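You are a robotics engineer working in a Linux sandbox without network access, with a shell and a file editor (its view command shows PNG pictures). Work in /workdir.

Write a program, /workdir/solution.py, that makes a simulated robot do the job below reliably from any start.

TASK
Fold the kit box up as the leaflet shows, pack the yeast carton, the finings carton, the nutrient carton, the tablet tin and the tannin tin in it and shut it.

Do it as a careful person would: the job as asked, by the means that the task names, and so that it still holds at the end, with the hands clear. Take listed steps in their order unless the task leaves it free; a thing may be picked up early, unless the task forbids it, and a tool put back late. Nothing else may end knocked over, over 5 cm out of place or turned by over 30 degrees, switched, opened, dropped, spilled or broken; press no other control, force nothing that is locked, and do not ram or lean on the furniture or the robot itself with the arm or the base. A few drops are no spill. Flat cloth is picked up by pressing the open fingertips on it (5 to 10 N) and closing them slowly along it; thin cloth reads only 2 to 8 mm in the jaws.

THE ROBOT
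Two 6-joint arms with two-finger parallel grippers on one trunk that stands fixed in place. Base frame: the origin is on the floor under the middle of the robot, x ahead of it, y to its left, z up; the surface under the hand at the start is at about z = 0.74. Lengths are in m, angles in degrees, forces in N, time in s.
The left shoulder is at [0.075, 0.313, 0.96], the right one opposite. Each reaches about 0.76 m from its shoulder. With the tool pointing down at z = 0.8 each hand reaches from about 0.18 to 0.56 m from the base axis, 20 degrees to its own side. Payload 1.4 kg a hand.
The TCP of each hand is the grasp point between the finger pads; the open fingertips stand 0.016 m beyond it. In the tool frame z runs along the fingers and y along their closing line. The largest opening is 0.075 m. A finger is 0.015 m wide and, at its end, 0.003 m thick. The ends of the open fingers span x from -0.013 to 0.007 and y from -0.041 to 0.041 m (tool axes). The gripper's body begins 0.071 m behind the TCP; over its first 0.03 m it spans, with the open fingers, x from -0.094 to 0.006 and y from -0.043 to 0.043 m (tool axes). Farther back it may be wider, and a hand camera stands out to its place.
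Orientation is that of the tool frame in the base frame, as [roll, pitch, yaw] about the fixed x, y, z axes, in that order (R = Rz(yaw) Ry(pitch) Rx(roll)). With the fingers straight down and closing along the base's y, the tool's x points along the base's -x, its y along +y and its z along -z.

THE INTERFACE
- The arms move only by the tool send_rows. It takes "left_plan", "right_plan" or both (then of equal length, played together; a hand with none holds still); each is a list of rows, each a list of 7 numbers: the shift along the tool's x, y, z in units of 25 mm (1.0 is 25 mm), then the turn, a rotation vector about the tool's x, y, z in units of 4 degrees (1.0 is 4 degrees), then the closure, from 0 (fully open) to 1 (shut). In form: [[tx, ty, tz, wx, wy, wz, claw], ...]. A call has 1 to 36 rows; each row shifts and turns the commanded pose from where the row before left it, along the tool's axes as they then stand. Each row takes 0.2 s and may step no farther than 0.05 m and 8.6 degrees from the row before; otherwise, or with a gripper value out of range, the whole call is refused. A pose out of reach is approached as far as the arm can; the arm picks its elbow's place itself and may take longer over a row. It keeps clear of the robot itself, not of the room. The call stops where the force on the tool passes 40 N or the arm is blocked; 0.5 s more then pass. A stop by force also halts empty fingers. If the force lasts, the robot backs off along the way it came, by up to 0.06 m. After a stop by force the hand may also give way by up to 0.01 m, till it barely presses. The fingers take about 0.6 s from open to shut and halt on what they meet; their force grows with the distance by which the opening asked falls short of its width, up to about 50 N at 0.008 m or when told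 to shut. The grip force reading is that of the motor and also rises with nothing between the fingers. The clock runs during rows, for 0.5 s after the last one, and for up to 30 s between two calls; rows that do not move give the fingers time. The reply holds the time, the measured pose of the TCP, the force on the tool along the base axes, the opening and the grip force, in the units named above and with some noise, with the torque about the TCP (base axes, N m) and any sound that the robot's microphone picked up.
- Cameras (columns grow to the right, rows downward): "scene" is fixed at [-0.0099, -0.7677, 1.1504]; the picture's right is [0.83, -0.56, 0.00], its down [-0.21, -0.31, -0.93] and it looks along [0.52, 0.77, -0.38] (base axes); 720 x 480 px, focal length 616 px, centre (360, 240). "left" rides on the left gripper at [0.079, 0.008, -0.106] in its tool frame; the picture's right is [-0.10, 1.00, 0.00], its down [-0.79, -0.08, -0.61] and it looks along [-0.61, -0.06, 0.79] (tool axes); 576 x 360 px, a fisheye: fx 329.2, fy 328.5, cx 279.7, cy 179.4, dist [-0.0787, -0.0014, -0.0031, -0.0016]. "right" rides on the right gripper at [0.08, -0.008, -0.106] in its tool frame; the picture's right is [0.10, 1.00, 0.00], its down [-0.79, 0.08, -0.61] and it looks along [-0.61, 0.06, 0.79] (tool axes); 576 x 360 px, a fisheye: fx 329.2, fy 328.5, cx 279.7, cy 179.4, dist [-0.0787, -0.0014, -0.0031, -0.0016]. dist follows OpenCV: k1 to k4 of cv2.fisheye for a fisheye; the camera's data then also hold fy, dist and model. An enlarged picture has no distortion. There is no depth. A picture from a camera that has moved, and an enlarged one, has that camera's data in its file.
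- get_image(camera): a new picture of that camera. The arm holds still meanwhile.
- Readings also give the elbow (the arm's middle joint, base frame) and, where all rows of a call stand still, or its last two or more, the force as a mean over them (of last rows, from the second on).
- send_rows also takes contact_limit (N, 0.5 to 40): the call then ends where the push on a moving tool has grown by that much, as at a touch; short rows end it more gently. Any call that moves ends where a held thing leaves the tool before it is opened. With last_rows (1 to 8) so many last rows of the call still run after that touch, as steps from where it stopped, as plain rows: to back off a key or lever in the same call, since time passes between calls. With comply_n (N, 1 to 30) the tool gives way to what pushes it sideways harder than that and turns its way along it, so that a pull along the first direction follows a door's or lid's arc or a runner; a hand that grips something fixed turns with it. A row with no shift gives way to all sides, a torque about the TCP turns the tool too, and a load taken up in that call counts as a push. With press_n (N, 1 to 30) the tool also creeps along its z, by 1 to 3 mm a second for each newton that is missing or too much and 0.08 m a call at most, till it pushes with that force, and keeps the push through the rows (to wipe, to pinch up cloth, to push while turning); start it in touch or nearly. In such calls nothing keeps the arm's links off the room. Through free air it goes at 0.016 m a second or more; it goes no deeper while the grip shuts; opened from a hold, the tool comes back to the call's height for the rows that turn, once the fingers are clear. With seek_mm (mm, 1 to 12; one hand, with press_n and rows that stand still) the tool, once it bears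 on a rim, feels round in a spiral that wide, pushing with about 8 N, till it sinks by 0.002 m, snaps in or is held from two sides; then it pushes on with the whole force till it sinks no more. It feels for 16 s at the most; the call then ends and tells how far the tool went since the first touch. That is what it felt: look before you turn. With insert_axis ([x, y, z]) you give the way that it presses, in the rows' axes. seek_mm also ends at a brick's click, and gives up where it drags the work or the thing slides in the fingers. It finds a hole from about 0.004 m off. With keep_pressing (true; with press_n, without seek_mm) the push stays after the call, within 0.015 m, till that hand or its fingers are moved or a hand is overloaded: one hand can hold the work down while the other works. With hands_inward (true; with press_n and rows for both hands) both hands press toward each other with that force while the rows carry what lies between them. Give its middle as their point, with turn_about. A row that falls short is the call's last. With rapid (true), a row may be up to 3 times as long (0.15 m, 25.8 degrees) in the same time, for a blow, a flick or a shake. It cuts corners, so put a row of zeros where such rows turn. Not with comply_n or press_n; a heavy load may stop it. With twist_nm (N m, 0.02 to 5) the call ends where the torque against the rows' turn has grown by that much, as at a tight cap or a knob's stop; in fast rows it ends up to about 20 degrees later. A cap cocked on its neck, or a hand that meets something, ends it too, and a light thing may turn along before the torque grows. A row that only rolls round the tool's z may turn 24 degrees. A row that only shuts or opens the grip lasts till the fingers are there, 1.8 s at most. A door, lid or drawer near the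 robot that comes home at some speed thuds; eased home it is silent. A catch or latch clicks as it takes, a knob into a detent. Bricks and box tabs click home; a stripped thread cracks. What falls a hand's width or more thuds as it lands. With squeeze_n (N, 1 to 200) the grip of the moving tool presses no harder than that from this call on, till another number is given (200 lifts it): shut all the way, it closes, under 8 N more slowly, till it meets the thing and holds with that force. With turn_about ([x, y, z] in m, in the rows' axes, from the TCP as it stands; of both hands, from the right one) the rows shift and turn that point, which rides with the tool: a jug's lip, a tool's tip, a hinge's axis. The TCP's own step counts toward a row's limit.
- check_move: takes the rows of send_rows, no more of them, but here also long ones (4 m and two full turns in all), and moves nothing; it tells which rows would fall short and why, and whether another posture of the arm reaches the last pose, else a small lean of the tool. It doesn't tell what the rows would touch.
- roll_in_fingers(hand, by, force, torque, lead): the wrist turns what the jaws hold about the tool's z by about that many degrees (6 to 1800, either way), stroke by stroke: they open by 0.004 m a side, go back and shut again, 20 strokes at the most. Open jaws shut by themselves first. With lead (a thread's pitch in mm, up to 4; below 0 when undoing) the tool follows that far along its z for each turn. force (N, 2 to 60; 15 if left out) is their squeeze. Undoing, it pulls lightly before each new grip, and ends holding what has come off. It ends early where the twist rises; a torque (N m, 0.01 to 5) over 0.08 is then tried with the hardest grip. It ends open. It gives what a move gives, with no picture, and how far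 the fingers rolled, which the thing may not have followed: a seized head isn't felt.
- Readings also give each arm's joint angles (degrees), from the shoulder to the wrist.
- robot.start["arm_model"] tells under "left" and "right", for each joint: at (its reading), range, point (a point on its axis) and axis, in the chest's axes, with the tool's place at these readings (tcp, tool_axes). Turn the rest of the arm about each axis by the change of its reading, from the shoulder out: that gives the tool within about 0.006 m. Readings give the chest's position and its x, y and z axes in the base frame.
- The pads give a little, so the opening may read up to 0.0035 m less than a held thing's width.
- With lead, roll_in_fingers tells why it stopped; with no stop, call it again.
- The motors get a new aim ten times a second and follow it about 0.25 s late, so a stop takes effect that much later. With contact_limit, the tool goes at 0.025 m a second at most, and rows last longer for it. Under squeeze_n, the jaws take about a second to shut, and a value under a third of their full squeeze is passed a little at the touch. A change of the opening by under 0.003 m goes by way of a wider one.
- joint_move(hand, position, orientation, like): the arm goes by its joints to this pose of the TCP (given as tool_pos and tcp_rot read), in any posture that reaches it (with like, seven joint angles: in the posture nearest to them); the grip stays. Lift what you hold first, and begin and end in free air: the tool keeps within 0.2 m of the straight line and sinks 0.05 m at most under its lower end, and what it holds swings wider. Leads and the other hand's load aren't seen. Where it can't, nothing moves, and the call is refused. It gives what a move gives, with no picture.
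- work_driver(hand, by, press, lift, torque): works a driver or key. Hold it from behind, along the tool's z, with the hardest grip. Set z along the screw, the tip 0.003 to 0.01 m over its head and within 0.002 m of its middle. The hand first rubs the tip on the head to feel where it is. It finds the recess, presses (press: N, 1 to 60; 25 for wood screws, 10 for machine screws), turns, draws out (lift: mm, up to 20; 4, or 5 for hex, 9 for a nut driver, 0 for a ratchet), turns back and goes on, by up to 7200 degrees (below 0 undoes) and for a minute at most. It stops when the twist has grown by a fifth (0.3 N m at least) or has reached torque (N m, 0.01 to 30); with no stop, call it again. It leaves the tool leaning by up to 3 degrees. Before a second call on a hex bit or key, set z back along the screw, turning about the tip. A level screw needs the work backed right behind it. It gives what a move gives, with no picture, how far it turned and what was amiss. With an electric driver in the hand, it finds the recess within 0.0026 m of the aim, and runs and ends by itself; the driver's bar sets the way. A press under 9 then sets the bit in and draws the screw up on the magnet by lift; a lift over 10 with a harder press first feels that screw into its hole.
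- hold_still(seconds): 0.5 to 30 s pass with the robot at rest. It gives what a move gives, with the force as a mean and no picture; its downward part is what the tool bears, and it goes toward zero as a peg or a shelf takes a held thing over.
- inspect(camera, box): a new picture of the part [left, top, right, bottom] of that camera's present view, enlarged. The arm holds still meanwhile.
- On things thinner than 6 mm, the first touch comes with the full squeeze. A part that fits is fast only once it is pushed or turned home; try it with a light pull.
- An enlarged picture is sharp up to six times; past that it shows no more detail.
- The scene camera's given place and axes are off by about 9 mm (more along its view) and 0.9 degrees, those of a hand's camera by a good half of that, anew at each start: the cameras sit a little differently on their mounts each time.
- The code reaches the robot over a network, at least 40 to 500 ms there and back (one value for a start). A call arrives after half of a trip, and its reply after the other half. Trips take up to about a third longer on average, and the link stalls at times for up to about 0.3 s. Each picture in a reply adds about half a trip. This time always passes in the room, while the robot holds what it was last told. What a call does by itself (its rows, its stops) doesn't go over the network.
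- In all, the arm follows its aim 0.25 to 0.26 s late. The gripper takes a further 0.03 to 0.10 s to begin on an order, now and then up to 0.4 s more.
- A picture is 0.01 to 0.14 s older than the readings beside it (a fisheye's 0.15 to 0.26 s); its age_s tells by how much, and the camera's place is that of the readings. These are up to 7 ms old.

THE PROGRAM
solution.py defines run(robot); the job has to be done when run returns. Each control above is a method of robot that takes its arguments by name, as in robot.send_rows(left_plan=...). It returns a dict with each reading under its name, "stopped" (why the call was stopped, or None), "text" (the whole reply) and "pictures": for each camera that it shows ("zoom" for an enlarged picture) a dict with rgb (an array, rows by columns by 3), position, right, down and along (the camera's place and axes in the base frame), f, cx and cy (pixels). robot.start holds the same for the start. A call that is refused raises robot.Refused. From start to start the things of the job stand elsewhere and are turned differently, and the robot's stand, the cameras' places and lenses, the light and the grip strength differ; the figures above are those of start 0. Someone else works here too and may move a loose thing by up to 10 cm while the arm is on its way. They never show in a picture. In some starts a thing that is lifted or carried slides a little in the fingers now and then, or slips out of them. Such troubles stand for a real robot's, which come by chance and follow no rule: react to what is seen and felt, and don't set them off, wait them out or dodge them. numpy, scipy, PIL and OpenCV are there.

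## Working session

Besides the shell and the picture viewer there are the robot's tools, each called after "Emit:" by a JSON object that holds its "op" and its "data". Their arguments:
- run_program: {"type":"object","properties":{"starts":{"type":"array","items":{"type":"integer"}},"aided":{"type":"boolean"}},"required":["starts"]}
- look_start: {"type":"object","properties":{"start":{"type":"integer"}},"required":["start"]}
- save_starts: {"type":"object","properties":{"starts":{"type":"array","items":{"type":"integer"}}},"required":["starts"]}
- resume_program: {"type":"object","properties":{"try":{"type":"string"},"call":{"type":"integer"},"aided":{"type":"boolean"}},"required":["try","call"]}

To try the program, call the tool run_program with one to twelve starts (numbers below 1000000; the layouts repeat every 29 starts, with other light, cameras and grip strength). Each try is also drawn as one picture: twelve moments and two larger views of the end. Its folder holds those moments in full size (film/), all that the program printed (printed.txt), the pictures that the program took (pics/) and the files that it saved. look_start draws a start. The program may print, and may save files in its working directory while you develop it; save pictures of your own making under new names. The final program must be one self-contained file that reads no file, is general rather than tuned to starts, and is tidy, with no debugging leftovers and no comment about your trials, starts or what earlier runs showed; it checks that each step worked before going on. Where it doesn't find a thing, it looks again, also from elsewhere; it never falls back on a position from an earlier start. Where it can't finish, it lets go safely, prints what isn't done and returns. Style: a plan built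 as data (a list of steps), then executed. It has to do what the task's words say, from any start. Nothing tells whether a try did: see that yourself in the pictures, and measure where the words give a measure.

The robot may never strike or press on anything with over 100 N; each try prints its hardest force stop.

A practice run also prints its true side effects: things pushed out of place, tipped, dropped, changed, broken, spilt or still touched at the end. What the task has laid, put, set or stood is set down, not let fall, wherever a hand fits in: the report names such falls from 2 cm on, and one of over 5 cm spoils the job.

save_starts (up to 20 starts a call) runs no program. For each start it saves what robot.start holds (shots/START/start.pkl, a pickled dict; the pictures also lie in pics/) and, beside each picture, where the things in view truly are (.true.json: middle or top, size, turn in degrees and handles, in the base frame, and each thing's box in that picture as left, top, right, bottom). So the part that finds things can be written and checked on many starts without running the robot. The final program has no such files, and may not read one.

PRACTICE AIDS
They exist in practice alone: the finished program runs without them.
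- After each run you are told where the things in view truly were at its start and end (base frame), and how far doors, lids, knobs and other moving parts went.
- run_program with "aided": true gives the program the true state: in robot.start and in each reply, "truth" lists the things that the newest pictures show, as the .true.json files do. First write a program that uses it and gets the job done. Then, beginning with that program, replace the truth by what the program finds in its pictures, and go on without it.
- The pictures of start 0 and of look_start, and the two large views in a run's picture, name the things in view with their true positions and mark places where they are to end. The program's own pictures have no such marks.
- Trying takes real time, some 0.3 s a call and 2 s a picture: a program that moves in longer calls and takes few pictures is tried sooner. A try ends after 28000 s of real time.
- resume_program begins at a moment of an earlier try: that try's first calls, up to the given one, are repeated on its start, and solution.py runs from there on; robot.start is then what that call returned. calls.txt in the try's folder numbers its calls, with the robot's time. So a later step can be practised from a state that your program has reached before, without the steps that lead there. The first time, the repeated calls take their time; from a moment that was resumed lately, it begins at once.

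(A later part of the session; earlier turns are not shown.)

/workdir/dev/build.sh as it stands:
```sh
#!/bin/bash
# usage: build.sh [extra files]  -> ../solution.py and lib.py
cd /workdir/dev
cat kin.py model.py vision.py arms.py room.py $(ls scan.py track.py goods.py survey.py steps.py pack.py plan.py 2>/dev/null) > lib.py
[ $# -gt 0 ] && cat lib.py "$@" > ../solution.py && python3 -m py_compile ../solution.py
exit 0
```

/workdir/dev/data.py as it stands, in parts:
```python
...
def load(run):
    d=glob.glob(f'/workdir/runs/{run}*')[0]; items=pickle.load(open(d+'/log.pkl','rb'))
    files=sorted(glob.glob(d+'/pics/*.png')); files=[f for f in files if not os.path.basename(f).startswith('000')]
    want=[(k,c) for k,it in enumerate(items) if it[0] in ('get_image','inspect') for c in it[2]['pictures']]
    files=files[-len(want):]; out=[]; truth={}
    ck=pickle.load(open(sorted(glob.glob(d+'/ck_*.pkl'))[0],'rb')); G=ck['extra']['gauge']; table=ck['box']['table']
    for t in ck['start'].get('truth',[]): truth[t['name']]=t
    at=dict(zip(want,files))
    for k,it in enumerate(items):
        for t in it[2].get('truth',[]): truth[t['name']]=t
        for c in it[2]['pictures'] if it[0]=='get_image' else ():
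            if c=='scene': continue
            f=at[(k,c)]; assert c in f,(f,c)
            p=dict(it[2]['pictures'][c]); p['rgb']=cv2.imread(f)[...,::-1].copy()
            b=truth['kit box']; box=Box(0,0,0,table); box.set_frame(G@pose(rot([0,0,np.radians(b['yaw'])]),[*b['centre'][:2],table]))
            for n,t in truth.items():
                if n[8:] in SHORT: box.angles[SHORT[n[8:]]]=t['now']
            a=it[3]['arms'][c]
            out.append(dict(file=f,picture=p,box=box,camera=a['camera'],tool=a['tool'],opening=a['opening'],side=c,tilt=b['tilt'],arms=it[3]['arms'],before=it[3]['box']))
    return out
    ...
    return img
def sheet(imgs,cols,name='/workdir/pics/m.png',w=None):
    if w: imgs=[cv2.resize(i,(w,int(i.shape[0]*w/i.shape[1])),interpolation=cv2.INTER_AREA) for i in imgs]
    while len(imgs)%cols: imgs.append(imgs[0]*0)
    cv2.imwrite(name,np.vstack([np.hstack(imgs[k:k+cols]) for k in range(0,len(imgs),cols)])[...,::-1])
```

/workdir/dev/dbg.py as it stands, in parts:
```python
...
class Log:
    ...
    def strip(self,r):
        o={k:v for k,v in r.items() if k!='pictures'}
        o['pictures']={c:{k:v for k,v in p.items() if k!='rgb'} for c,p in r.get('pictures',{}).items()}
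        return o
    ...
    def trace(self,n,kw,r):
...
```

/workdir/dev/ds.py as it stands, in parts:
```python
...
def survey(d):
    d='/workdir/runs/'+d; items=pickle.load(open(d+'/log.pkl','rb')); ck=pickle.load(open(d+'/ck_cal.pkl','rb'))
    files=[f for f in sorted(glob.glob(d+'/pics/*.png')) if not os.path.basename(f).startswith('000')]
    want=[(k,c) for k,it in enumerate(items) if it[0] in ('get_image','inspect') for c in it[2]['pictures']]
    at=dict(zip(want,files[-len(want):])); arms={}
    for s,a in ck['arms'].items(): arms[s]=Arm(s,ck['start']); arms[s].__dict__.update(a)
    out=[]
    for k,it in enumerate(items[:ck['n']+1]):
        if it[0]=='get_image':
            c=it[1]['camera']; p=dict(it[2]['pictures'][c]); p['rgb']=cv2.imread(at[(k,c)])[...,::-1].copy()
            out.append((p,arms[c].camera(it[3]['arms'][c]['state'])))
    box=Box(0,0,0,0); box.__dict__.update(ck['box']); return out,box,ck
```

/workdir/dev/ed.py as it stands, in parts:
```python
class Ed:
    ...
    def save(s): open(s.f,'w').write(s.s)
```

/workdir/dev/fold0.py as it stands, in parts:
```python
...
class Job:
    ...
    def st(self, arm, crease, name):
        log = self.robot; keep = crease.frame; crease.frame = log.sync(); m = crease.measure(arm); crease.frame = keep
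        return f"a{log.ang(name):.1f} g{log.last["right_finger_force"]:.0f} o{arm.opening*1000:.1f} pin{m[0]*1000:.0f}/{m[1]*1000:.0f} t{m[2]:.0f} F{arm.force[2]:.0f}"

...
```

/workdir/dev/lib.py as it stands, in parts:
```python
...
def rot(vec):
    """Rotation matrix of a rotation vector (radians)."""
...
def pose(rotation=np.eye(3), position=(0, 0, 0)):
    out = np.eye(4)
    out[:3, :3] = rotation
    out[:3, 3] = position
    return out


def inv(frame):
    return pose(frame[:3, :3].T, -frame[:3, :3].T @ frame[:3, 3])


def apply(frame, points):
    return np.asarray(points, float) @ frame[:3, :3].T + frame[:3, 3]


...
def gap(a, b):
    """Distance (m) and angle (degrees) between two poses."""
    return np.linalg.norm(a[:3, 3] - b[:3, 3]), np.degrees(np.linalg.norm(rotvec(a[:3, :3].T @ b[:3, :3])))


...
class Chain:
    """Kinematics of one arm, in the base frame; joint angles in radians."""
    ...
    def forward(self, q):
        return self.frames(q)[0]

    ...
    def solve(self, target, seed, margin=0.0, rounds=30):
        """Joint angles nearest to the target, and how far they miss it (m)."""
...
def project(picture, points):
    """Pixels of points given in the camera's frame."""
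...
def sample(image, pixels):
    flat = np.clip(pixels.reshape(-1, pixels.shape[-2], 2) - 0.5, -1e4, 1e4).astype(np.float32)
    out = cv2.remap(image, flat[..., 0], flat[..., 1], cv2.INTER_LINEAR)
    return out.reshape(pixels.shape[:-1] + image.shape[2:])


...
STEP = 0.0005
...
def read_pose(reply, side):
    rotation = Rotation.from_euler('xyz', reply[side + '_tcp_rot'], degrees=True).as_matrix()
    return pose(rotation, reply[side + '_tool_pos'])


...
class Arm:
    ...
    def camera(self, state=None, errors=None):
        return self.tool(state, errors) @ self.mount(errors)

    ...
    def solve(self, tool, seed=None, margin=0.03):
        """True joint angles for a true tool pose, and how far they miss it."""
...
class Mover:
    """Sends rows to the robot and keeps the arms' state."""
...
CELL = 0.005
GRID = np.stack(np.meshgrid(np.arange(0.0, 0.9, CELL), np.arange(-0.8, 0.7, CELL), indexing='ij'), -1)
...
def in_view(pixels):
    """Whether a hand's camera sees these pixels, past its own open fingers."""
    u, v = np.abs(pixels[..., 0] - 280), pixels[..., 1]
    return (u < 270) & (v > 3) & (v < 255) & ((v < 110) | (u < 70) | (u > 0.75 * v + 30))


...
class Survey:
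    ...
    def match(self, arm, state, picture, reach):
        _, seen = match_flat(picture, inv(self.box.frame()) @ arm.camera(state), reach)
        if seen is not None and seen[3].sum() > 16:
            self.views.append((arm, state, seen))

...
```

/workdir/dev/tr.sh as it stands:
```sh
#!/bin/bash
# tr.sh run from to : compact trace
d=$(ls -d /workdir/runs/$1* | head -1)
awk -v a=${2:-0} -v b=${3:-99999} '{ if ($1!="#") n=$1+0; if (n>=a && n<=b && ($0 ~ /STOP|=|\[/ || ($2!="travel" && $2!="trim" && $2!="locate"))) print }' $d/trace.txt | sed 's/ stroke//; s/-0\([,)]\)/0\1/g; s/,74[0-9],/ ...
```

```bash
cd /workdir/dev; f(){ ./tr.sh $1 $2 $3 150 | grep -v "^[0-9]* \(swing\|overview\|view\|take_wall\|leave_wal\|slide\|let_up\|trim\)\|^# {\|goal"; }; f 073_start3 543 753 | awk '/^#/||/=/||/STOP|\[/' | sed 's/ m([^)]*)//; s/box=[^ ]* *//' | awk '/^#/||/=/||/STOP|\[/' | cut -c1-125
```

```text
# STEP 7 roll the front wall over and lock its tabs
# arrange [-0.17] [0.14] [ 40. -60.   0.] 0.00
# front (right, -0.018, -1) 49 [0.14]
562 squeeze R(-18,-115,3) z(1,3) F(1,-4,15) o47.2 g3 top=74 inner=3
563 R(-17,-116,17) z(0,-34) F(-1,-3,11) o45.7 g0 top=98 inner=5
564 R(-18,-121,9) z(0,-12) F(0,0,3) o46.2 g0 top=83 inner=3
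565 R(-20,-132,52) z(0,0) F(0,1,-2) o70.3 g0 top=58 inner=1
# front (right, -0.018, -1) 49 [0.13]
579 squeeze R(-17,-113,3) z(1,3) F(1,-5,16) o46.7 g4 top=76 inner=4
580 R(-17,-113,4) z(0,0) F(2,-1,6) o46.0 g1 top=78
581 R(-16,-122,51) z(0,0) F(0,1,-2) o71.1 g0 top=58 inner=1
# front (right, -0.018, -1) 49 [0.12]
595 squeeze R(-21,-112,3) z(0,3) F(1,-2,18) o47.8 g5 top=76 inner=5
596 R(-20,-107,17) z(-1,-35) F(0,-2,12) o45.2 g0 front=3 top=105 inner=6
597 R(-22,-112,9) z(0,-13) F(2,0,4) o45.8 g0 top=93 inner=4 front=0
598 R(-20,-127,51) z(0,0) F(-1,1,-2) o69.1 g0 top=58 inner=2
# arrange [0.14] [0.14] [  0. -60.   0.] 0.00
# front (right, -0.018, -1) 49 [0.11]
622 squeeze R(-15,-111,3) z(2,3) F(2,-3,18) o46.5 g4 top=78 inner=4
623 R(-16,-111,4) z(1,0) F(2,-1,6) o46.1 g1 front=2
624 R(-17,-125,52) z(0,-1) F(0,0,-2) o71.0 g0 top=58 inner=1 front=0
# front (right, -0.018, -1) 49 [0.1]
638 squeeze R(-17,-109,3) z(1,3) F(2,-3,19) o46.5 g6 top=79 inner=4
639 R(-17,-110,4) z(1,0) F(1,-1,5) o45.9 g4 front=3 top=81
640 R(-17,-126,53) z(0,-1) F(-1,1,0) o70.1 g0 top=58 inner=1 front=0
# front (right, -0.018, -1) 49 [0.08]
654 squeeze R(-19,-109,3) z(1,3) F(2,-3,16) o47.2 g4 top=80 inner=4
655 R(-19,-103,18) z(-1,-34) F(-2,-3,12) o45.9 g0 front=8 top=105 inner=6
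656 R(-20,-109,9) z(0,-12) F(2,0,4) o46.8 g1 top=96 inner=4 front=0
657 R(-18,-127,52) z(0,0) F(0,0,-2) o69.7 g0 top=58 inner=2
# arrange [0.14] [0.14] [  0. -30.   0.] 0.00
# front (right, -0.018, -1) 49 [0.07]
680 squeeze R(-17,-108,3) z(0,3) F(1,-3,18) o47.2 g8 top=85
681 R(-17,-102,18) z(0,-35) F(-1,-3,12) o47.2 g7 side+=75 front=38 top=87 fe+=68
682 R(-17,-108,10) z(0,-12) F(2,-1,5) o46.5 g4 front=15 top=86 fe+=66
683 R(-19,-119,52) z(0,0) F(0,1,-2) o71.4 g0 top=58
# front (right, -0.018, -1) 49 [0.14]
696 squeeze R(-15,-104,3) z(1,2) F(1,-5,20) o47.5 g9 front=18 top=67
697 R(-15,-100,17) z(0,-35) F(-1,-5,12) o44.4 g7 side+=71 front=57 fe-=74 fe+=76
698 R(-16,-106,8) z(0,-8) F(-1,1,4) o44.4 g6 front=30 fe-=72 fe+=66
699 R(-20,-113,49) z(-1,0) F(0,0,-1) o68.0 g0 front=26 top=59
# pair 0.11 0.10 0.11
711 push_up R(-5,-82,47) z(-1,46) F(1,-4,-3) o66.7 g1 front=44 fe+=68
712 push_up R(-5,-76,54) z(-1,49) F(-3,0,-4) o66.7 g3 front=54 fe+=74
713 push_up R(-5,-77,56) z(-1,54) F(-3,-2,-4) o66.6 g3 front=59 fe-=75 fe+=76
714 push_up R(-6,-69,63) z(0,58) F(1,-7,0) o66.3 g2 front=80 top=52 fe-=92 fe+=91
715 move R(-6,-74,56) z(0,58) F(-2,-1,1) o42.8 g1 side-=70 top=58 fe-=94 fe+=93
716 move R(-6,-67,54) z(0,50) F(2,-5,0) o41.5 g1 side-=73 front=91 top=56 fe-=109 fe+=107
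718 move R(-6,-68,52) z(0,39) F(1,-4,3) o39.5 g0 side-=77 top=63 fe-=111 fe+=109
720 move R(-6,-68,53) z(0,29) F(1,-2,8) o38.0 g2 front=93 inner=4 fe-=115 fe+=111
721 move R(-6,-69,55) z(0,18) F(1,-2,14) o38.0 g2 side-=79 top=65 inner=6 fe-=117 fe+=113
722 move R(-6,-69,57) z(0,7) F(1,-1,20) o38.0 g1 top=67 inner=8 fe-=119
723 move R(-10,-69,52) z(-1,6) F(0,-3,33) o37.8 g0 side-=82 top=69 inner=11 fe-=120 fe+=115
724 move R(-10,-69,51) z(-1,6) F(0,-3,35) o37.8 g1 top=71
725 move R(-10,-69,50) z(-2,6) F(0,-3,37) o37.8 g1 side-=84 top=73 fe-=122
726 squeeze R(-5,-66,53) z(-1,6) F(1,0,9) o30.0 g1 top=77 inner=8 STOP row 2 (right hand): the force on the to
727 squeeze R(-6,-67,53) z(0,4) F(2,0,15) o26.1 g1 side-=86 top=80 inner=6 fe-=120
728 squeeze R(-5,-72,53) z(0,3) F(1,1,10) o22.4 g1 front=85 top=87 fe-=112 fe+=100
729 squeeze R(-5,-76,53) z(0,2) F(0,1,9) o18.4 g0 front=80 top=92 fe-=105 fe+=92
730 straddle R(-5,-76,54) z(0,5) F(1,-2,2) o36.3 g0 front=85 top=84 inner=4 fe-=90 fe+=94
731 move R(-10,-64,5) z(-1,5) F(0,0,5) o38.2 g3 side-=90 front=88 top=98 inner=45 fe+=90
733 lock_fron R(-10,-70,3) z(-1,1) F(0,-1,0) o27.4 g8 inner=60
734 squeeze R(-10,-79,3) z(-1,0) F(0,-1,9) o8.7 g33 be-=66 side-=88 front=90 top=70 inner=110
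735 lock_fron R(-9,-79,3) z(-1,-1) F(1,0,6) o8.7 g24 top=81 inner=100 [heard: click, click]
737 lock_fron R(-8,-79,3) z(-1,-1) F(1,-1,6) o10.0 g4 top=82 inner=97
739 lock_fron R(-9,-78,3) z(-1,-1) F(0,-2,5) o9.5 g4 top=84
# ridge [0.02] -0.16 0.03
741 press_rid L(-53,-25,80) z(0,-45) F(-2,3,-1) o0.2 g28 side+=89
746 roll_fron R(-8,-89,4) z(-1,-3) F(0,-2,6) o34.2 g0 inner=95
# STEP 8 press a back ear home back ear- 82
# pair 0.06 0.06 0.05
# back ear- left (True, 1, (45, 45), np.float64(20.0)) [ 0. 25.  5.]
```

```bash
cd /workdir/dev; ./build.sh; cat > an19.py <<'E'
from lib import *
import pickle,glob
np.set_printoptions(precision=0,suppress=True,linewidth=200)
ok=[];bad=[]
for d in sorted(glob.glob('/workdir/runs/073*')):
    it=pickle.load(open(d+'/log.pkl','rb')); st=it[0][2]
    ch={s:Chain(st['arm_model'][s],pose(np.array(st['chest axes']).T,st['chest position'])) for s in('left','right')}
    for k,(n,kw,r,note) in enumerate(it):
        if n!='send_rows': continue
        for s in ch:
            if s+'_plan' not in kw: continue
            aim=note['arms'][s]['aim']; A=ch[s].forward(aim); M=read_pose(r,s)
            if r['stopped'] and 'blocked' in r['stopped']:
                row=int(re.search(r'row (\d+)',r['stopped']).group(1))
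                for w in kw[s+'_plan'][row:][::-1]: A=A@inv(pose(rot(np.radians(np.array(w[3:6])*4)),np.array(w[:3])*.025))
                q=ch[s].solve(A,aim,-.1)[0]; qm=ch[s].solve(M,aim,-.1)[0]
                bad.append((d[-7:],k,row,len(kw[s+'_plan']),gap(A,M)[0]*1000,gap(A,M)[1],np.degrees(q-qm)))
            elif not r['stopped']:
                g=gap(A,M)
                if g[0]>.05: ok.append((g[0]*1000,g[1],*np.abs(np.degrees(aim-ch[s].solve(M,aim,-.1)[0]))))
ok=np.array(ok); print(len(ok),'max',ok.max(0),'p98',np.percentile(ok,98,axis=0),'p90',np.percentile(ok,90,axis=0))
for b in bad[::2]: print(*b[:4],round(b[4]),round(b[5]),b[6])
print([r['stopped'] for n,kw,r,note in it if r.get('stopped') and 'blocked' in r['stopped']][0])
E
python3 an19.py
```

```text
649 max [529.  28.  93.  23.  29.  24.  18.  93.] p98 [126.  22.   2.   9.   6.  21.  12.   5.] p90 [108.  19.   1.   8.   4.  14.   9.   4.]
_start0 112 7 7 113 23 [ 1.  3.  2. 18. -2. -1.]
_start0 114 11 11 131 27 [-0.  6.  3. 17. -0. -3.]
_start0 444 9 9 128 18 [-0.  6.  3.  9. -1.  1.]
_start0 481 7 9 130 18 [-0.  6.  4.  8. -2.  1.]
_start0 520 6 6 143 21 [-1.  6.  4. 11. -1.  0.]
start10 372 9 9 112 15 [0. 6. 2. 7. 0. 1.]
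start10 425 9 9 110 15 [-0.  5.  2.  7. -1.  1.]
start10 452 9 9 115 16 [-0.  6.  3.  6. -2.  0.]
start10 735 5 6 123 19 [-1.  5.  3. 10.  3. -1.]
start13 177 5 5 95 18 [-0.  4.  2. 12. -1.  1.]
start13 179 9 9 87 17 [-1.  2.  3. 12.  1.  1.]
start13 192 10 10 122 24 [ 0.  5.  2. 17.  1.  1.]
start13 219 7 7 114 22 [ 0.  3.  3. 16.  2.  2.]
_start3 320 9 9 116 16 [ 0.  6.  2.  8.  1. -1.]
_start3 337 3 3 115 15 [ 0.  6.  1.  8.  2. -1.]
_start3 492 6 6 157 21 [-1.  8.  3. 10.  5. -1.]
_start6 137 10 10 126 26 [-0.  5.  3. 18.  1. -2.]
_start7 250 7 7 138 26 [-0.  4.  3. 18. -3.  2.]
_start7 252 9 9 98 19 [ 0.  2.  3. 14. -2.  1.]
_start7 280 8 8 131 26 [ 0.  5.  2. 18.  0.  1.]
_start7 292 8 8 117 23 [ 0.  3.  3. 16. -1.  2.]
_start7 319 8 8 109 22 [-0.  4.  3. 14.  7. -3.]
_start7 529 5 5 77 11 [ 1. -3. -4. -4. -2.  1.]
_start7 619 6 6 67 13 [ 0. -2. -1. -9. -3. -0.]Traceback (most recent call last):
  File "/workdir/dev/an19.py", line 23, in <module>
    print([r['stopped'] for n,kw,r,note in it if r.get('stopped') and 'blocked' in r['stopped']][0])
          ~~~~~~~~~~~~~~~~~~~~~~~~~~~~~~~~~~~~~~~~~~~~~~~~~~~~~~~~~~~~~~~~~~~~~~~~~~~~~~~~~~~~~~^^^
IndexError: list index out of range
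```

```bash
cd /workdir/dev; f(){ ./tr.sh $1 $2 $3 150 | grep -v "^[0-9]* \(swing\|overview\|view\|take_wall\|leave_wal\|slide\|let_up\|trim\)\|^# {" | awk '/^#/||/=/||/STOP|\[/' | sed 's/ m([^)]*)//; s/box=[^ ]* *//' | awk '/^#    goal/{printf " <est %d p%.1f>",$5,$9; next} /^#/||/=/||/STOP|\[/{printf "\n%s",$0}' | cut -c1-150; }; f 073_start13 612 704; f 073_start7 578 665;  f 073_start3 711 726
```

```text
# STEP 7 roll the front wall over and lock its tabs
# front (right, 0.018, 1) 49 [0.14]
621 squeeze R(22,-112,2) z(0,3) F(-1,-4,14) o47.7 g2 inner=7 top=74
622 R(20,-105,17) z(1,-35) F(3,-1,13) o45.0 g0 inner=10 top=103 front=5 fe-=66
623 R(22,-110,9) z(0,-14) F(-2,-1,6) o45.3 g0 inner=7 top=92 front=0
624 R(15,-127,53) z(-2,-1) F(1,1,-2) o68.8 g0 inner=4 top=59
# front (right, 0.018, 1) 49 [0.13]
637 squeeze R(20,-110,1) z(0,3) F(-1,-4,16) o50.7 g5 inner=7 top=74
638 R(19,-99,20) z(2,-45) F(3,-1,13) o46.2 g4 inner=4 top=84 front=48 fe+=73 fe-=78 side+=73
639 R(20,-106,13) z(0,-24) F(-2,1,8) o46.3 g5 front=27 fe+=65 fe-=67 side-=69
640 R(17,-116,47) z(0,-1) F(0,0,-1) o70.6 g0 top=59 front=21
# arrange [-0.79] [0.14] [-60. 120.   0.] 10.00
# pair 0.14 0.12 0.12
666 push_up L(22,-86,45) z(0,45) F(0,-3,-3) o66.4 g2 front=42 <est 40 p-0.5>
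667 push_up L(24,-80,56) z(0,49) F(-1,-2,-4) o67.0 g2 front=55 fe+=73 fe-=73 <est 57 p-0.7>
668 push_up L(24,-76,63) z(0,54) F(0,-3,-2) o67.0 g2 front=67 fe+=80 fe-=80 <est 70 p-0.9>
669 push_up L(24,-71,66) z(0,57) F(1,-8,2) o66.3 g1 top=53 front=78 fe+=90 fe-=90 <est 81 p-1.3>
670 move L(23,-73,61) z(0,59) F(0,-3,1) o43.0 g1 top=50 front=85 fe+=99 fe-=99 <est 89 p-0.9> <est 88 p-0.5>
672 move L(23,-67,54) z(0,49) F(-1,-4,-1) o41.2 g2 top=48 front=92 fe+=106 fe-=106 side+=72 side-=72 <est 93 p0.4> <est 93 p1.2>
674 move L(24,-69,51) z(0,38) F(0,-3,3) o39.3 g2 inner=7 top=68 front=86 fe+=101 fe-=103 side+=80 side-=79 <est 87 p1.5>
675 move L(25,-67,48) z(0,28) F(0,-2,5) o37.6 g2 top=76 fe+=103 fe-=106 side+=84 side-=84 <est 88 p1.9>
676 move L(25,-72,41) z(0,16) F(0,-3,8) o37.6 g1 inner=14 top=93 front=83 fe+=89 fe-=93 side+=90 side-=91 <est 77 p1.1>
677 move L(26,-73,40) z(0,5) F(1,-3,11) o38.0 g0 inner=28 top=88 fe-=90 <est 78 p0.5>
678 move L(28,-69,2) z(0,4) F(0,0,3) o37.9 g1 inner=54 top=97 front=88 <est 79 p-0.1>
679 lock_fron L(27,-65,5) z(0,3) F(1,-2,0) o38.0 g2 inner=46
680 lock_fron L(26,-71,0) z(0,1) F(-1,-1,-4) o29.3 g3 inner=60 STOP row 4 (left hand): the held thing left 
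681 lock_fron L(25,-73,2) z(0,1) F(-2,0,0) o26.2 g3 R(5,0,3) m(5,-5,-2) z(11,-27) F(3,-1,24) o0.1 g0 inner=62
682 squeeze L(25,-77,4) z(-1,0) F(0,2,5) o8.3 g33 inner=110 top=70 front=90 side-=88
685 lock_fron L(24,-79,2) z(-1,0) F(-1,2,1) o8.6 g27 inner=101 top=80
686 squeeze L(24,-78,2) z(-1,0) F(0,1,2) o8.5 g54 [heard: click, click]
687 lock_fron L(24,-79,2) z(-1,0) F(-1,0,0) o9.3 g4 inner=99
688 squeeze L(24,-79,2) z(-1,0) F(-1,0,2) o8.5 g54 top=81
# ridge [0.15] -0.15 0.00
# STEP 8 press a back ear home back ear- 82
# pair 0.07 0.06 0.13
# back ear- right (True, 1, (90, 90), np.float64(0.0)) [-0. -0.  5.]

# STEP 7 roll the front wall over and lock its tabs
# front (right, 0.018, 1) 49 [0.14]
587 squeeze R(12,-109,2) z(-1,3) F(0,-2,21) o52.1 g5 top=67 inner=14
588 R(12,-98,24) z(0,-47) F(2,-4,9) o47.3 g2 fe+=83 top=82 front=40 fe-=76 side-=68
589 R(13,-105,16) z(-1,-27) F(-4,0,8) o47.1 g1 fe+=67 inner=15 front=18 fe-=69 side-=70
590 R(18,-118,44) z(0,0) F(-2,1,0) o70.9 g0 top=53 inner=10
# arrange [-0.98] [-0.21] [-20.  90.   0.] -10.00
601 squeeze R(-105,1,27) z(17,33) F(2,0,9) o11.5 g20 fe-=73 side-=87
# pair -0.33 0.14 -0.33
617 push_up L(22,-96,39) z(0,44) F(-1,-3,-2) o66.3 g1 front=26 fe-=61 side-=77 <est 28 p-0.4>
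618 push_up L(22,-90,46) z(0,44) F(0,1,-2) o66.3 g1 front=41 fe-=69 STOP row 5 (left hand): the arm was blocked  <est 43 p-0.7>
619 push_up L(27,-83,57) z(0,48) F(1,-2,-2) o66.3 g1 top=49 front=53 fe-=74 STOP row 6 (left hand): the arm was blocked  <est 63 p-0.2>
620 push_up L(27,-72,72) z(0,56) F(0,-4,-1) o66.2 g2 fe+=89 front=72 fe-=82 back=2 <est 85 p1.1>
621 push_up L(25,-80,69) z(1,58) F(1,-5,0) o65.9 g1 fe+=78 top=48 front=63 fe-=78 side-=70 <est 89 p1.6>
622 move L(25,-103,53) z(1,57) F(0,-1,0) o53.7 g45 fe+=67 top=66 inner=20 front=33 fe-=69 <est 81 p1.2>
623 move L(23,-98,55) z(1,50) F(-1,0,-3) o53.6 g43 fe+=71 inner=22 front=39 <est 90 p1.8> <est 90 p2.3>
625 move L(23,-91,51) z(1,39) F(0,-2,2) o53.7 g42 fe+=85 top=69 front=47 side+=24 fe-=75 back=0 <est 81 p1.9>
626 move L(24,-87,50) z(1,30) F(1,-1,4) o53.6 g42 fe+=96 top=73 inner=24 front=52 side+=22 fe-=84 side-=72 <est 84 p1.9>
627 move L(24,-81,49) z(1,19) F(1,-2,6) o53.3 g42 fe+=107 inner=27 front=60 fe-=99 side-=74 <est 91 p2.5>
628 move L(24,-82,48) z(1,19) F(0,1,7) o53.4 g41 inner=29 front=59 side+=21 <est 89 p2.9>
629 move L(23,-82,45) z(0,11) F(0,1,11) o48.1 g40 top=33 inner=90 front=50 side+=23 fe-=91 side-=90 <est 94 p3.9>
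630 move L(23,-84,40) z(1,10) F(0,3,8) o47.5 g39 top=32 inner=91 <est 86 p4.0> <est 78 p3.4>
632 move L(24,-85,39) z(1,10) F(0,0,17) o47.5 g38 be-=80 <est 85 p3.4> <est 85 p3.5>
638 straddle L(30,-113,12) z(2,4) F(0,-4,-1) o47.5 g39 fe+=104 top=21 front=54 fe-=83 back=4 side-=83
639 move L(21,-65,72) z(-1,17) F(0,-1,20) o47.4 g38 top=29 inner=93 front=51 side+=25 fe-=87 back=-1 side-=90 <est 110 p4.3> <est 111 p5.0> <est 96 p5
642 squeeze L(24,-87,41) z(0,10) F(-1,4,6) o47.4 g38 fe-=93
643 squeeze L(23,-84,40) z(0,7) F(0,-1,4) o47.4 g38 fe+=108 front=54 fe-=108
644 squeeze L(25,-82,41) z(0,7) F(0,0,9) o47.4 g38 fe-=103
645 squeeze L(23,-83,39) z(0,7) F(0,2,7) o47.4 g38 fe-=100
646 straddle L(24,-85,51) z(-1,10) F(0,0,1) o47.4 g38 fe+=103 top=30 front=48 fe-=87 back=3
647 move L(21,-82,47) z(0,10) F(0,1,3) o47.4 g38 fe+=106 front=51 fe-=110 back=0 STOP row 4 (left hand): the force on th <est 79 p1.9>
648 move L(25,-86,38) z(0,9) F(2,-1,21) o47.4 g38 fe-=108 <est 79 p1.4>
649 move L(25,-84,40) z(0,9) F(0,-2,20) o47.4 g38 fe-=105 <est 82 p1.1>
651 squeeze L(24,-85,39) z(0,9) F(-1,1,6) o47.4 g38 fe-=104
654 straddle L(23,-84,48) z(0,9) F(0,-3,1) o47.4 g38 fe+=104 front=50 fe-=90 back=2
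655 roll_fron L(22,-106,61) z(-1,5) F(0,0,-1) o33.3 g0 fe+=67 top=40 inner=54 front=32 fe-=73 side-=82 back=0
# arrange [-0.45] [0.14] [  0. 120.   0.] 20.00

711 push_up R(-5,-82,47) z(-1,46) F(1,-4,-3) o66.7 g1 front=44 fe+=68 <est 45 p-0.1>
712 push_up R(-5,-76,54) z(-1,49) F(-3,0,-4) o66.7 g3 front=54 fe+=74 <est 59 p-0.0>
713 push_up R(-5,-77,56) z(-1,54) F(-3,-2,-4) o66.6 g3 front=59 fe-=75 fe+=76 <est 63 p-0.9>
714 push_up R(-6,-69,63) z(0,58) F(1,-7,0) o66.3 g2 front=80 top=52 fe-=92 fe+=91 <est 82 p-1.1>
715 move R(-6,-74,56) z(0,58) F(-2,-1,1) o42.8 g1 side-=70 top=58 fe-=94 fe+=93 <est 86 p-0.9>
716 move R(-6,-67,54) z(0,50) F(2,-5,0) o41.5 g1 side-=73 front=91 top=56 fe-=109 fe+=107 <est 94 p-0.0> <est 94 p0.9>
718 move R(-6,-68,52) z(0,39) F(1,-4,3) o39.5 g0 side-=77 top=63 fe-=111 fe+=109 <est 90 p1.4> <est 90 p1.9>
720 move R(-6,-68,53) z(0,29) F(1,-2,8) o38.0 g2 front=93 inner=4 fe-=115 fe+=111 <est 88 p2.3>
721 move R(-6,-69,55) z(0,18) F(1,-2,14) o38.0 g2 side-=79 top=65 inner=6 fe-=117 fe+=113 <est 85 p2.4>
722 move R(-6,-69,57) z(0,7) F(1,-1,20) o38.0 g1 top=67 inner=8 fe-=119 <est 84 p2.4>
723 move R(-10,-69,52) z(-1,6) F(0,-3,33) o37.8 g0 side-=82 top=69 inner=11 fe-=120 fe+=115 <est 85 p2.4>
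724 move R(-10,-69,51) z(-1,6) F(0,-3,35) o37.8 g1 top=71 <est 84 p2.4>
725 move R(-10,-69,50) z(-2,6) F(0,-3,37) o37.8 g1 side-=84 top=73 fe-=122 <est 84 p2.3>
726 squeeze R(-5,-66,53) z(-1,6) F(1,0,9) o30.0 g1 top=77 inner=8 STOP row 2 (right hand): the force on the to
```

```bash
cd /workdir/dev; grep -n "box=" ../runs/073_start10/trace.txt | awk -F: '{print $2}' | awk '$1>649' | sed 's/ [LR](.*box/ box/' | cut -c1-50 | tr '\n' ';' | cut -c1-1100; echo; f(){ ./tr.sh $1 $2 $3 150 | grep -v "^[0-9]* \(swing\|overview\|view\|take_wall\|leave_wal\|let_up\|trim\)\|^# {"; }; f 073_start3 1047 1255 | sed 's/ m([^)]*)//' | awk '/^#/||/=/||/STOP|\[/||/squeeze/' | cut -c1-140 | head -70
```

```text
655 slide box=264,-328,742,-7,0;656 trim box=264,-332,742,-8,0;675 push_up box=267,-322,745,-7,2 front=4 top=18;676 push_up box=267,-313,749,-6,3 front=7 top=21 f;677 push_up box=266,-307,753,-6,5 side-=84 fe-=60;678 push_up box=267,-307,748,-6,3 side-=81;679 push_up box=267,-303,748,-5,3 fe-=57;680 push_up box=263,-291,748,-4,3;681 push_up box=262,-283,747,-3,3 fe-=55;682 crease_to box=259,-278,742,-4,0 side-=82 top=1;703 push_up box=258,-270,745,-4,2 front=7 top=22;704 push_up box=258,-264,746,-3,2 front=9 top=24 i;705 push_up box=260,-262,746,-3,2 side-=81 front=8;706 push_up box=262,-260,747,-2,2 side-=79 fe-=51;707 push_up box=262,-256,747,-2,3;708 push_up box=261,-248,747,-2,3;709 push_up box=260,-241,747,-1,2 front=6;710 crease_to box=258,-237,742,-1,0 side-=82 top=1;721 squeeze box=255,-237,742,-1,0;722 slide box=288,-210,748,9,3;723 trim box=284,-210,746,9,2;724 leave_wal box=284,-211,742,9,0;733 hold_down box=287,-215,741,10,0 side-=66;735 hold_down box=295,-204,742,11,0 side-=46 STOP ;740 push_up box=294,-202,742,12,0 side-=48 front=4;741 push_up box=290,-199,741,14,0 fe-=

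# STEP 14 pack the yeast carton yeast carton
# arrange [-2.16] [-0.01] [-100.  240.    0.] -10.00
1058 squeeze R(104,-2,23) z(-1,0) F(0,0,-1) o2.9 g23
1059 slide R(101,-2,25) z(-1,0) F(2,0,0) o2.9 g22 box=303,-155,7,0
# yeast carton right -0.05 {width: np.float64(0.036), lean: -30, side: -1} 1.66
1067 travel R(249,241,73) z(30,10) F(0,-1,1) o75.0 g0 lid=4 back=32
#   shift [6.92 1.59 0.  ] 1.83
1069 carry R(253,279,55) z(30,13) F(-1,-1,1) o58.2 g0 box=289,-169,752,2,8 wing+=88
1072 carry R(242,298,24) z(29,14) F(1,0,1) o58.2 g0 box=282,-176,767,-1,18
1073 squeeze R(246,305,21) z(30,15) F(-2,-2,0) o0.2 g35 box=281,-179,764,-1,16
1075 carry R(245,291,47) z(28,11) F(2,1,-1) o58.5 g0 box=283,-182,1,0
# arrange [-0.] [0.06] [40. 60.  0.] -20.00
1083 squeeze R(129,16,22) z(-2,0) F(-1,-1,-1) o0.0 g26 box=268,-157,782,0,30 back=32 be+=93
1084 slide R(163,52,19) z(-2,0) F(-3,-2,0) o0.0 g27 box=268,-169,0,0 back=34
# yeast carton left -0.10 {width: np.float64(0.055), lean: 15, side: -1} 1.46
#   shift [-0.82 -1.1   0.  ] 1.42
1098 squeeze L(242,331,9) z(5,-14) F(0,0,5) o53.2 g24
1107 carry L(46,-27,16) z(16,0) F(0,1,12) o53.2 g24 box=270,-171,0,0
1108 carry L(48,-23,21) z(16,0) F(1,-2,-1) o67.2 g0 box=268,-174,1,0
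# STEP 15 pack the finings carton finings carton
# arrange [-0.25] [0.06] [60. 60.  0.] -40.00
1120 squeeze R(102,3,23) z(-1,0) F(1,1,1) o2.2 g37
1121 slide R(102,5,26) z(-2,-2) F(-2,-4,0) o2.4 g21 box=312,-123,-37,2 back=37 flap=72
1127 travel R(-21,35,186) z(29,-5) F(2,-2,-2) o75.1 g0 be-=94
# finings carton left -0.04 {width: np.float64(0.03), lean: 0, side: -1} 0.73
1129 travel R(221,-333,181) z(0,0) F(0,1,-1) o75.1 g0 flap=69
1130 travel L(-58,357,169) z(-11,18) F(1,0,0) o75.1 g0 flap=62
#   shift [ 0.48 -0.34  0.  ] 1.04
1137 squeeze L(-62,352,6) z(0,0) F(0,0,2) o29.6 g26
# STEP 16 pack the nutrient carton nutrient carton
# arrange [0.07] [0.07] [0. 0. 0.] 0.00
# nutrient carton left 0.14 {width: np.float64(0.04), lean: -15, side: -1} 1.35
#   shift [-0.44 -0.01  0.  ] 1.83
1158 squeeze L(-76,426,8) z(12,10) F(0,0,2) o39.5 g26
# STEP 17 pack the tablet tin tablet tin
# arrange [0.07] [0.07] [0. 0. 0.] 0.00
# tablet tin left -0.03 {width: np.float64(0.04), lean: -15, side: -1} 1.44
1186 travel L(-55,272,69) z(-6,14) F(0,1,2) o75.1 g0 box=292,-135,-39,0 back=18 flap=73
1188 travel L(-58,265,206) z(-5,15) F(-3,0,-1) o75.1 g0 box=296,-129,-41,0 back=27 flap=59
# arrange [0.07] [0.07] [0. 0. 0.] 0.00
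# tablet tin left -0.02 {width: np.float64(0.04), lean: 15, side: 1} 1.77
1196 travel L(-59,264,67) z(13,-6) F(1,-1,2) o75.1 g0 back=21 wing-=89
1198 travel L(-57,265,205) z(14,-5) F(0,1,-1) o75.1 g0 back=23
# arrange [0.07] [0.07] [0. 0. 0.] 0.00
# tablet tin left -0.02 {width: np.float64(0.04), lean: -15, side: -1} 1.97
1206 travel L(-61,285,65) z(-7,15) F(0,1,1) o75.1 g0 box=285,-143,-40,0 lid=2 back=11 flap=65
1208 travel L(-54,287,206) z(-5,15) F(-3,-1,-1) o75.1 g0 back=16 flap=62
# arrange [0.07] [0.07] [0. 0. 0.] 0.00
# tablet tin left -0.02 {width: np.float64(0.04), lean: -15, side: -1} 1.86
1216 travel L(-63,284,68) z(-6,14) F(-1,0,1) o75.1 g0 box=283,-146,-41,0
# arrange [0.07] [0.07] [0. 0. 0.] 0.00
# tablet tin left -0.02 {width: np.float64(0.04), lean: -15, side: -1} 2.61
# arrange [0.07] [0.07] [0. 0. 0.] 0.00
# tablet tin left -0.02 {width: np.float64(0.04), lean: -15, side: -1} 3.13
# arrange [0.07] [0.07] [0. 0. 0.] 0.00
# tablet tin left -0.02 {width: np.float64(0.04), lean: -15, side: -1} 2.39
1252 travel L(-63,297,69) z(-2,16) F(0,0,0) o75.1 g0 box=277,-153,-41,0 back=10
1253 carry get_image back=14
```

View /workdir/runs/073_start3/film.png

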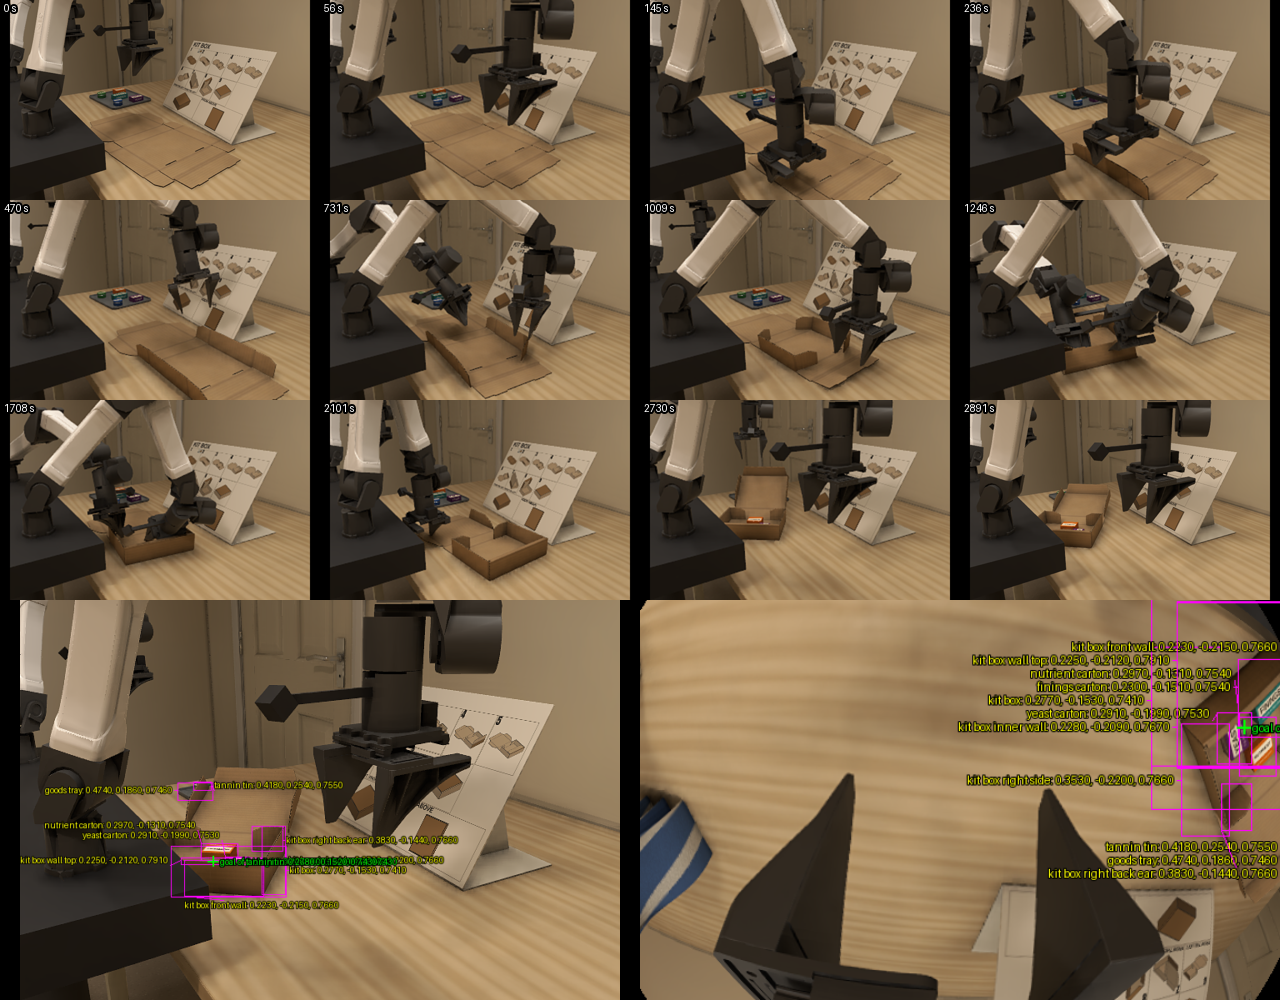

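```bash
cd /workdir/dev; cat scan.py; f(){ ./tr.sh $1 $2 $3 150 | grep -v "^[0-9]* \(swing\|overview\|view\|take_wall\|leave_wal\|let_up\|trim\)\|^# {"; }; for s in 13 3; do python3 - <<E
import re
out=[];on=False
for l in open('/workdir/runs/073_start$s/trace.txt'):
    if l.startswith('# STEP'): on=int(l.split()[2]) in (10,11,12)
    if not on: continue
    if re.match(r'# (wing|flap)',l): out.append('\n'+l[2:].strip().replace('right','R').replace('left','L')+':')
    elif l.startswith('# arr') and '[0. 0. 0.] 0.00' not in l: out.append('\n  move')
    elif l[0]!='#':
        out+=[m for m in re.findall(r'(?:wing.|flap)=(-?\d+)',l)]
        if 'STOP' in l: out.append('STOP')
print(*out)
E
done; grep -h "travel.*box=" ../runs/073*/trace.txt | wc -l; python3 - <<'E'
import re,glob
import numpy as np
for d in sorted(glob.glob('/workdir/runs/073*')):
    last=None
    for l in open(d+'/trace.txt'):
        m=re.search(r'box=(-?\d+),(-?\d+),(\d+),(-?\d+)',l)
        if m and l[0]!='#':
            p=np.array(m.groups(),float)
            if last is not None and l.split()[1] in ('travel','view','swing') and np.linalg.norm((p-last)[:2])>12: print(d[-7:],l.split()[0],l.split()[1],p-last)
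            last=p
E
```

```text
# ---------------------------------------------------------------- the table and what stands on it
def log_colours(picture, blur=0.6):
    return np.log(cv2.GaussianBlur(picture['rgb'].astype(np.float32), (0, 0), blur) + 4)


def in_view(pixels):
    """Whether a hand's camera sees these pixels, past its own open fingers."""
    u, v = np.abs(pixels[..., 0] - 280), pixels[..., 1]
    return (u < 270) & (v > 3) & (v < 255) & ((v < 110) | (u < 70) | (u > 0.75 * v + 30))


def card_colour(views, box):
    """The flat card's log colour in each view."""
    spots = apply(box.frame(), [(x, y, CARD) for x in np.linspace(-0.09, 0.09, 9) for y in np.linspace(-0.15, 0.28, 20)])
    pixels = [project(picture, apply(inv(camera), spots)) for picture, camera in views]
    return [np.median(sample(log_colours(picture), seen[in_view(seen)][None])[0], 0) for (picture, _), seen in zip(views, pixels)]


def mosaic(views, box):
    """Per cell of the table: the median warmth, and the step in brightness away from the robot."""
    points, layers = np.dstack([GRID, np.full(GRID.shape[:2], box.table)]), []
    for (picture, camera), card in zip(views, card_colour(views, box)):
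        pixels = project(picture, apply(inv(camera), points))
        colour = sample(log_colours(picture, 1.0), pixels) - card
        layer = np.dstack([colour[..., 0] - colour[..., 2], np.abs(gaussian_filter1d(colour.mean(2), 1, 0, order=1))])
        layers.append(np.ma.array(layer, mask=np.repeat(~in_view(pixels)[..., None], 2, 2)))
    return np.ma.median(np.ma.array(layers), 0).filled(0).astype(np.float32).transpose(2, 0, 1)


def best_fit(image, inside, outside, yaws, allowed, table):
    """The frame in which the image is highest within one rectangle (x0, x1, y0, y1) and lowest in the rest of another."""
    offsets, found = np.stack(np.meshgrid(*[np.arange(-56, 57) * CELL] * 2, indexing='ij'), -1), []
    for yaw in yaws:
        x, y = np.moveaxis(offsets @ turn(UP, yaw)[:2, :2], -1, 0)
        within, around = (np.clip(np.min([x - a, b - x, y - c, d - y], 0) / CELL + 0.5, 0, 1) for a, b, c, d in (inside, outside))
        around = around - within
        score = cv2.filter2D(image, -1, np.float32(within / within.sum() - around / max(around.sum(), 1)))
        at = np.unravel_index(np.where(allowed, score, -np.inf).argmax(), score.shape)
        found.append((score[at], yaw, *GRID[at]))
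    _, yaw, x, y = max(found)
    return pose(turn(UP, yaw), [x, y, table])


def scan_room(room, views, box):
    """Find the table's near edge, the tray and the leaflet, in pictures that show the flat blank."""
    warmth, step = mosaic(views, box)
    x, y, centre = GRID[..., 0], GRID[..., 1], box.frame()[:3, 3]
    near = footprint(box)[:, 0].min()
    lines = np.percentile(cv2.dilate(step, np.ones((3, 1), np.uint8))[:, np.abs(y[0] + 0.1) < 0.45], 20, axis=1)
    edges = x[(lines > 0.035) & (lines >= np.roll(lines, 1)) & (x[:, 0] < near + 0.02), 0]
    edge = edges[-1] if len(edges) else near - 0.02
    tray = best_fit(np.float32((warmth < -0.42) | (warmth > 0.35)), (-0.1, 0.1, -0.115, 0.115), (-0.125, 0.125, -0.14, 0.14),
                    range(-90, 90, 4), (x > edge + 0.06) & (np.abs(y) < 0.55), box.table)
    paper = np.float32((warmth < -0.24) & (Slab(tray, [-0.11, -0.125, -1], [0.11, 0.125, 1]).distance(np.dstack([GRID, x])) > 0))
    leaflet = best_fit(paper, (0, 0.035, -0.21, 0.21), (-0.035, 0.035, -0.25, 0.25), range(-45, 46, 2), x > centre[0] + 0.08, box.table)
    room.table, room.edge = box.table, edge
    room.things = {'tray': Slab(tray, [-0.1, -0.115, 0], [0.1, 0.115, 0.028]),
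                   'leaflet foot': Slab(leaflet, [-0.004, -0.225, 0], [0.2, 0.225, 0.01]),
                   'leaflet': Slab(leaflet @ pose(turn([0, 1, 0], 35)), [0, -0.225, 0], [0.01, 0.225, 0.32]),
                   'beyond': Slab(pose(position=(0, 0, box.table)), [0, -2, 0], [1, -0.74, 0.3])}
    room.map()

  move 
wing+ (R, 0.222, 1) 49 [0.12]: 
wing+ (R, 0.205, 1) 49 [0.11]: 
wing+ (R, 0.222, 1) 49 [0.1]: 4 
wing+ (R, 0.222, 1) 49 [0.12]: 54 32 25 
wing+ (R, 0.222, 1) 42 [0.1]: 27 75 STOP 89 STOP 77 86 96 135 86 72 
  move 
wing+ (R, 0.222, -1) 42 [0.1]: 121 141 156 167 94 
wing- (R, 0.222, 1) 49 [0.15]: 2 
wing- (R, 0.222, -1) 49 [0.15]: 6 
wing- (R, 0.222, 1) 49 [0.15]: 54 32 25 
wing- (R, 0.222, 1) 49 [0.15]: 28 85 99 STOP 112 STOP 128 143 89 79 
wing- (R, 0.222, 1) 42 [0.1]: 119 138 153 166 94 
flap (R, 0.03, 1) 49 [0.14]: 10 
flap (R, 0.03, 1) 49 [0.14]: 63 39 30 
flap (R, 0.03, 1) 49 [0.14]: 34 94 84 109 STOP 114 91 110 84 62

  move 
wing+ (R, 0.205, -1) 49 [0.15]: 
wing+ (R, 0.222, -1) 49 [0.15]: 52 31 24 
wing+ (R, 0.222, -1) 49 [0.15]: 30 82 98 STOP 101 130 STOP 141 88 80 
  move 
wing+ (R, 0.222, -1) 42 [0.1]: 109 132 147 159 90 
  move 
wing- (R, 0.222, 1) 42 [0.1]: 3 
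wing- (R, 0.205, 1) 42 [0.1]: 49 26 22 
wing- (R, 0.222, 1) 42 [0.1]: 24 69 80 96 133 85 72 
  move 
wing- (R, 0.222, 1) 42 [0.1]: 118 143 157 167 94 
flap (R, -0.03, -1) 49 [0.14]: 2 53 22 
flap (R, -0.03, -1) 49 [0.14]: 28 80 78 92 77 112 STOP 97 108 83 61
19
_start3 1186 travel [-20. -12.   0.  -2.]
_start3 1206 travel [-11. -14.   0.   1.]
_start7 832 travel [-33.  13.  -1.   5.]
```

```bash
cd /workdir/dev; cat data.py | head -40; cat > an20.py <<'E'
from lib import *
import pickle,glob
from PIL import Image
out=[]
for d in sorted(glob.glob('/workdir/runs/073*')):
    it=pickle.load(open(d+'/log.pkl','rb')); files=[f for f in sorted(glob.glob(d+'/pics/*.png')) if '/000_' not in f]
    ck=pickle.load(open(d+'/ck_cal.pkl','rb')); k=0; layers=[]
    mv=Mover(type('R',(),{'start':it[0][2]})())
    G=GRID[::1,::1]; P=np.dstack([G,np.full(G.shape[:2],.74)])
    for i,(n,kw,r,note) in enumerate(it[1:],1):
        for c in r['pictures']:
            f=files[k]; k+=1
            if n!='get_image' or c=='scene' or i>420 and i%3: continue
            p=dict(r['pictures'][c]); p['rgb']=np.array(Image.open(f))[...,:3]; a=mv.arms[c]; a.errors=ck['arms'][c]['errors']
            px=project(p,apply(inv(a.camera(note['arms'][c]['state'])),P))
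            layers.append(np.ma.array(sample(p['rgb'],px),mask=np.repeat(~in_view(px)[...,None],3,2)))
    m=np.ma.median(np.ma.array(layers),0).filled(0).astype(np.uint8)[::-1,::-1].copy()
    for y in np.arange(-.8,.7,.2): cv2.putText(m,f'{y:.1f}',(int((.7-y)/CELL)-12,175),0,.3,(255,0,0))
    cv2.putText(m,d[-7:],(2,12),0,.4,(255,0,0)); out.append(m)
Image.fromarray(np.vstack([np.hstack(out[:4]),np.hstack(out[4:])])).save('/workdir/pics/m.png')
E
python3 an20.py
```

```text
"""hand pictures with believed camera and true box state"""
import pickle,glob,json,os,numpy as np,cv2
from lib import *
SHORT={'left side':'side-','right side':'side+','left front ear':'front ear-','right front ear':'front ear+','left back ear':'back ear-','right back ear':'back ear+','front wall':'front','wall top':'top','inner wall':'inner','back wall':'back','lid':'lid','lid flap':'flap','left lid wing':'wing-','right lid wing':'wing+'}
def load(run):
    d=glob.glob(f'/workdir/runs/{run}*')[0]; items=pickle.load(open(d+'/log.pkl','rb'))
    files=sorted(glob.glob(d+'/pics/*.png')); files=[f for f in files if not os.path.basename(f).startswith('000')]
    want=[(k,c) for k,it in enumerate(items) if it[0] in ('get_image','inspect') for c in it[2]['pictures']]
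    files=files[-len(want):]; out=[]; truth={}
    ck=pickle.load(open(sorted(glob.glob(d+'/ck_*.pkl'))[0],'rb')); G=ck['extra']['gauge']; table=ck['box']['table']
    for t in ck['start'].get('truth',[]): truth[t['name']]=t
    at=dict(zip(want,files))
    for k,it in enumerate(items):
        for t in it[2].get('truth',[]): truth[t['name']]=t
        for c in it[2]['pictures'] if it[0]=='get_image' else ():
            if c=='scene': continue
            f=at[(k,c)]; assert c in f,(f,c)
            p=dict(it[2]['pictures'][c]); p['rgb']=cv2.imread(f)[...,::-1].copy()
            b=truth['kit box']; box=Box(0,0,0,table); box.set_frame(G@pose(rot([0,0,np.radians(b['yaw'])]),[*b['centre'][:2],table]))
            for n,t in truth.items():
                if n[8:] in SHORT: box.angles[SHORT[n[8:]]]=t['now']
            a=it[3]['arms'][c]
            out.append(dict(file=f,picture=p,box=box,camera=a['camera'],tool=a['tool'],opening=a['opening'],side=c,tilt=b['tilt'],arms=it[3]['arms'],before=it[3]['box']))
    return out
def draw(picture,camera,box,col=(0,255,0),img=None):
    img=picture['rgb'].copy() if img is None else img
    for name,f in panel_frames(box.angles).items():
        o=np.c_[PANELS[name][3],np.full(len(PANELS[name][3]),CARD/2)]
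        for a,b in zip(o,np.roll(o,1,0)):
            P=project(picture,apply(inv(camera)@box.frame()@f,np.linspace(a,b,12)))
            for p in P:
                if np.abs(p).max()<3000: cv2.circle(img,(int(p[0]),int(p[1])),1,col,-1)
    return img
def sheet(imgs,cols,name='/workdir/pics/m.png',w=None):
    if w: imgs=[cv2.resize(i,(w,int(i.shape[0]*w/i.shape[1])),interpolation=cv2.INTER_AREA) for i in imgs]
    while len(imgs)%cols: imgs.append(imgs[0]*0)
    cv2.imwrite(name,np.vstack([np.hstack(imgs[k:k+cols]) for k in range(0,len(imgs),cols)])[...,::-1])
```

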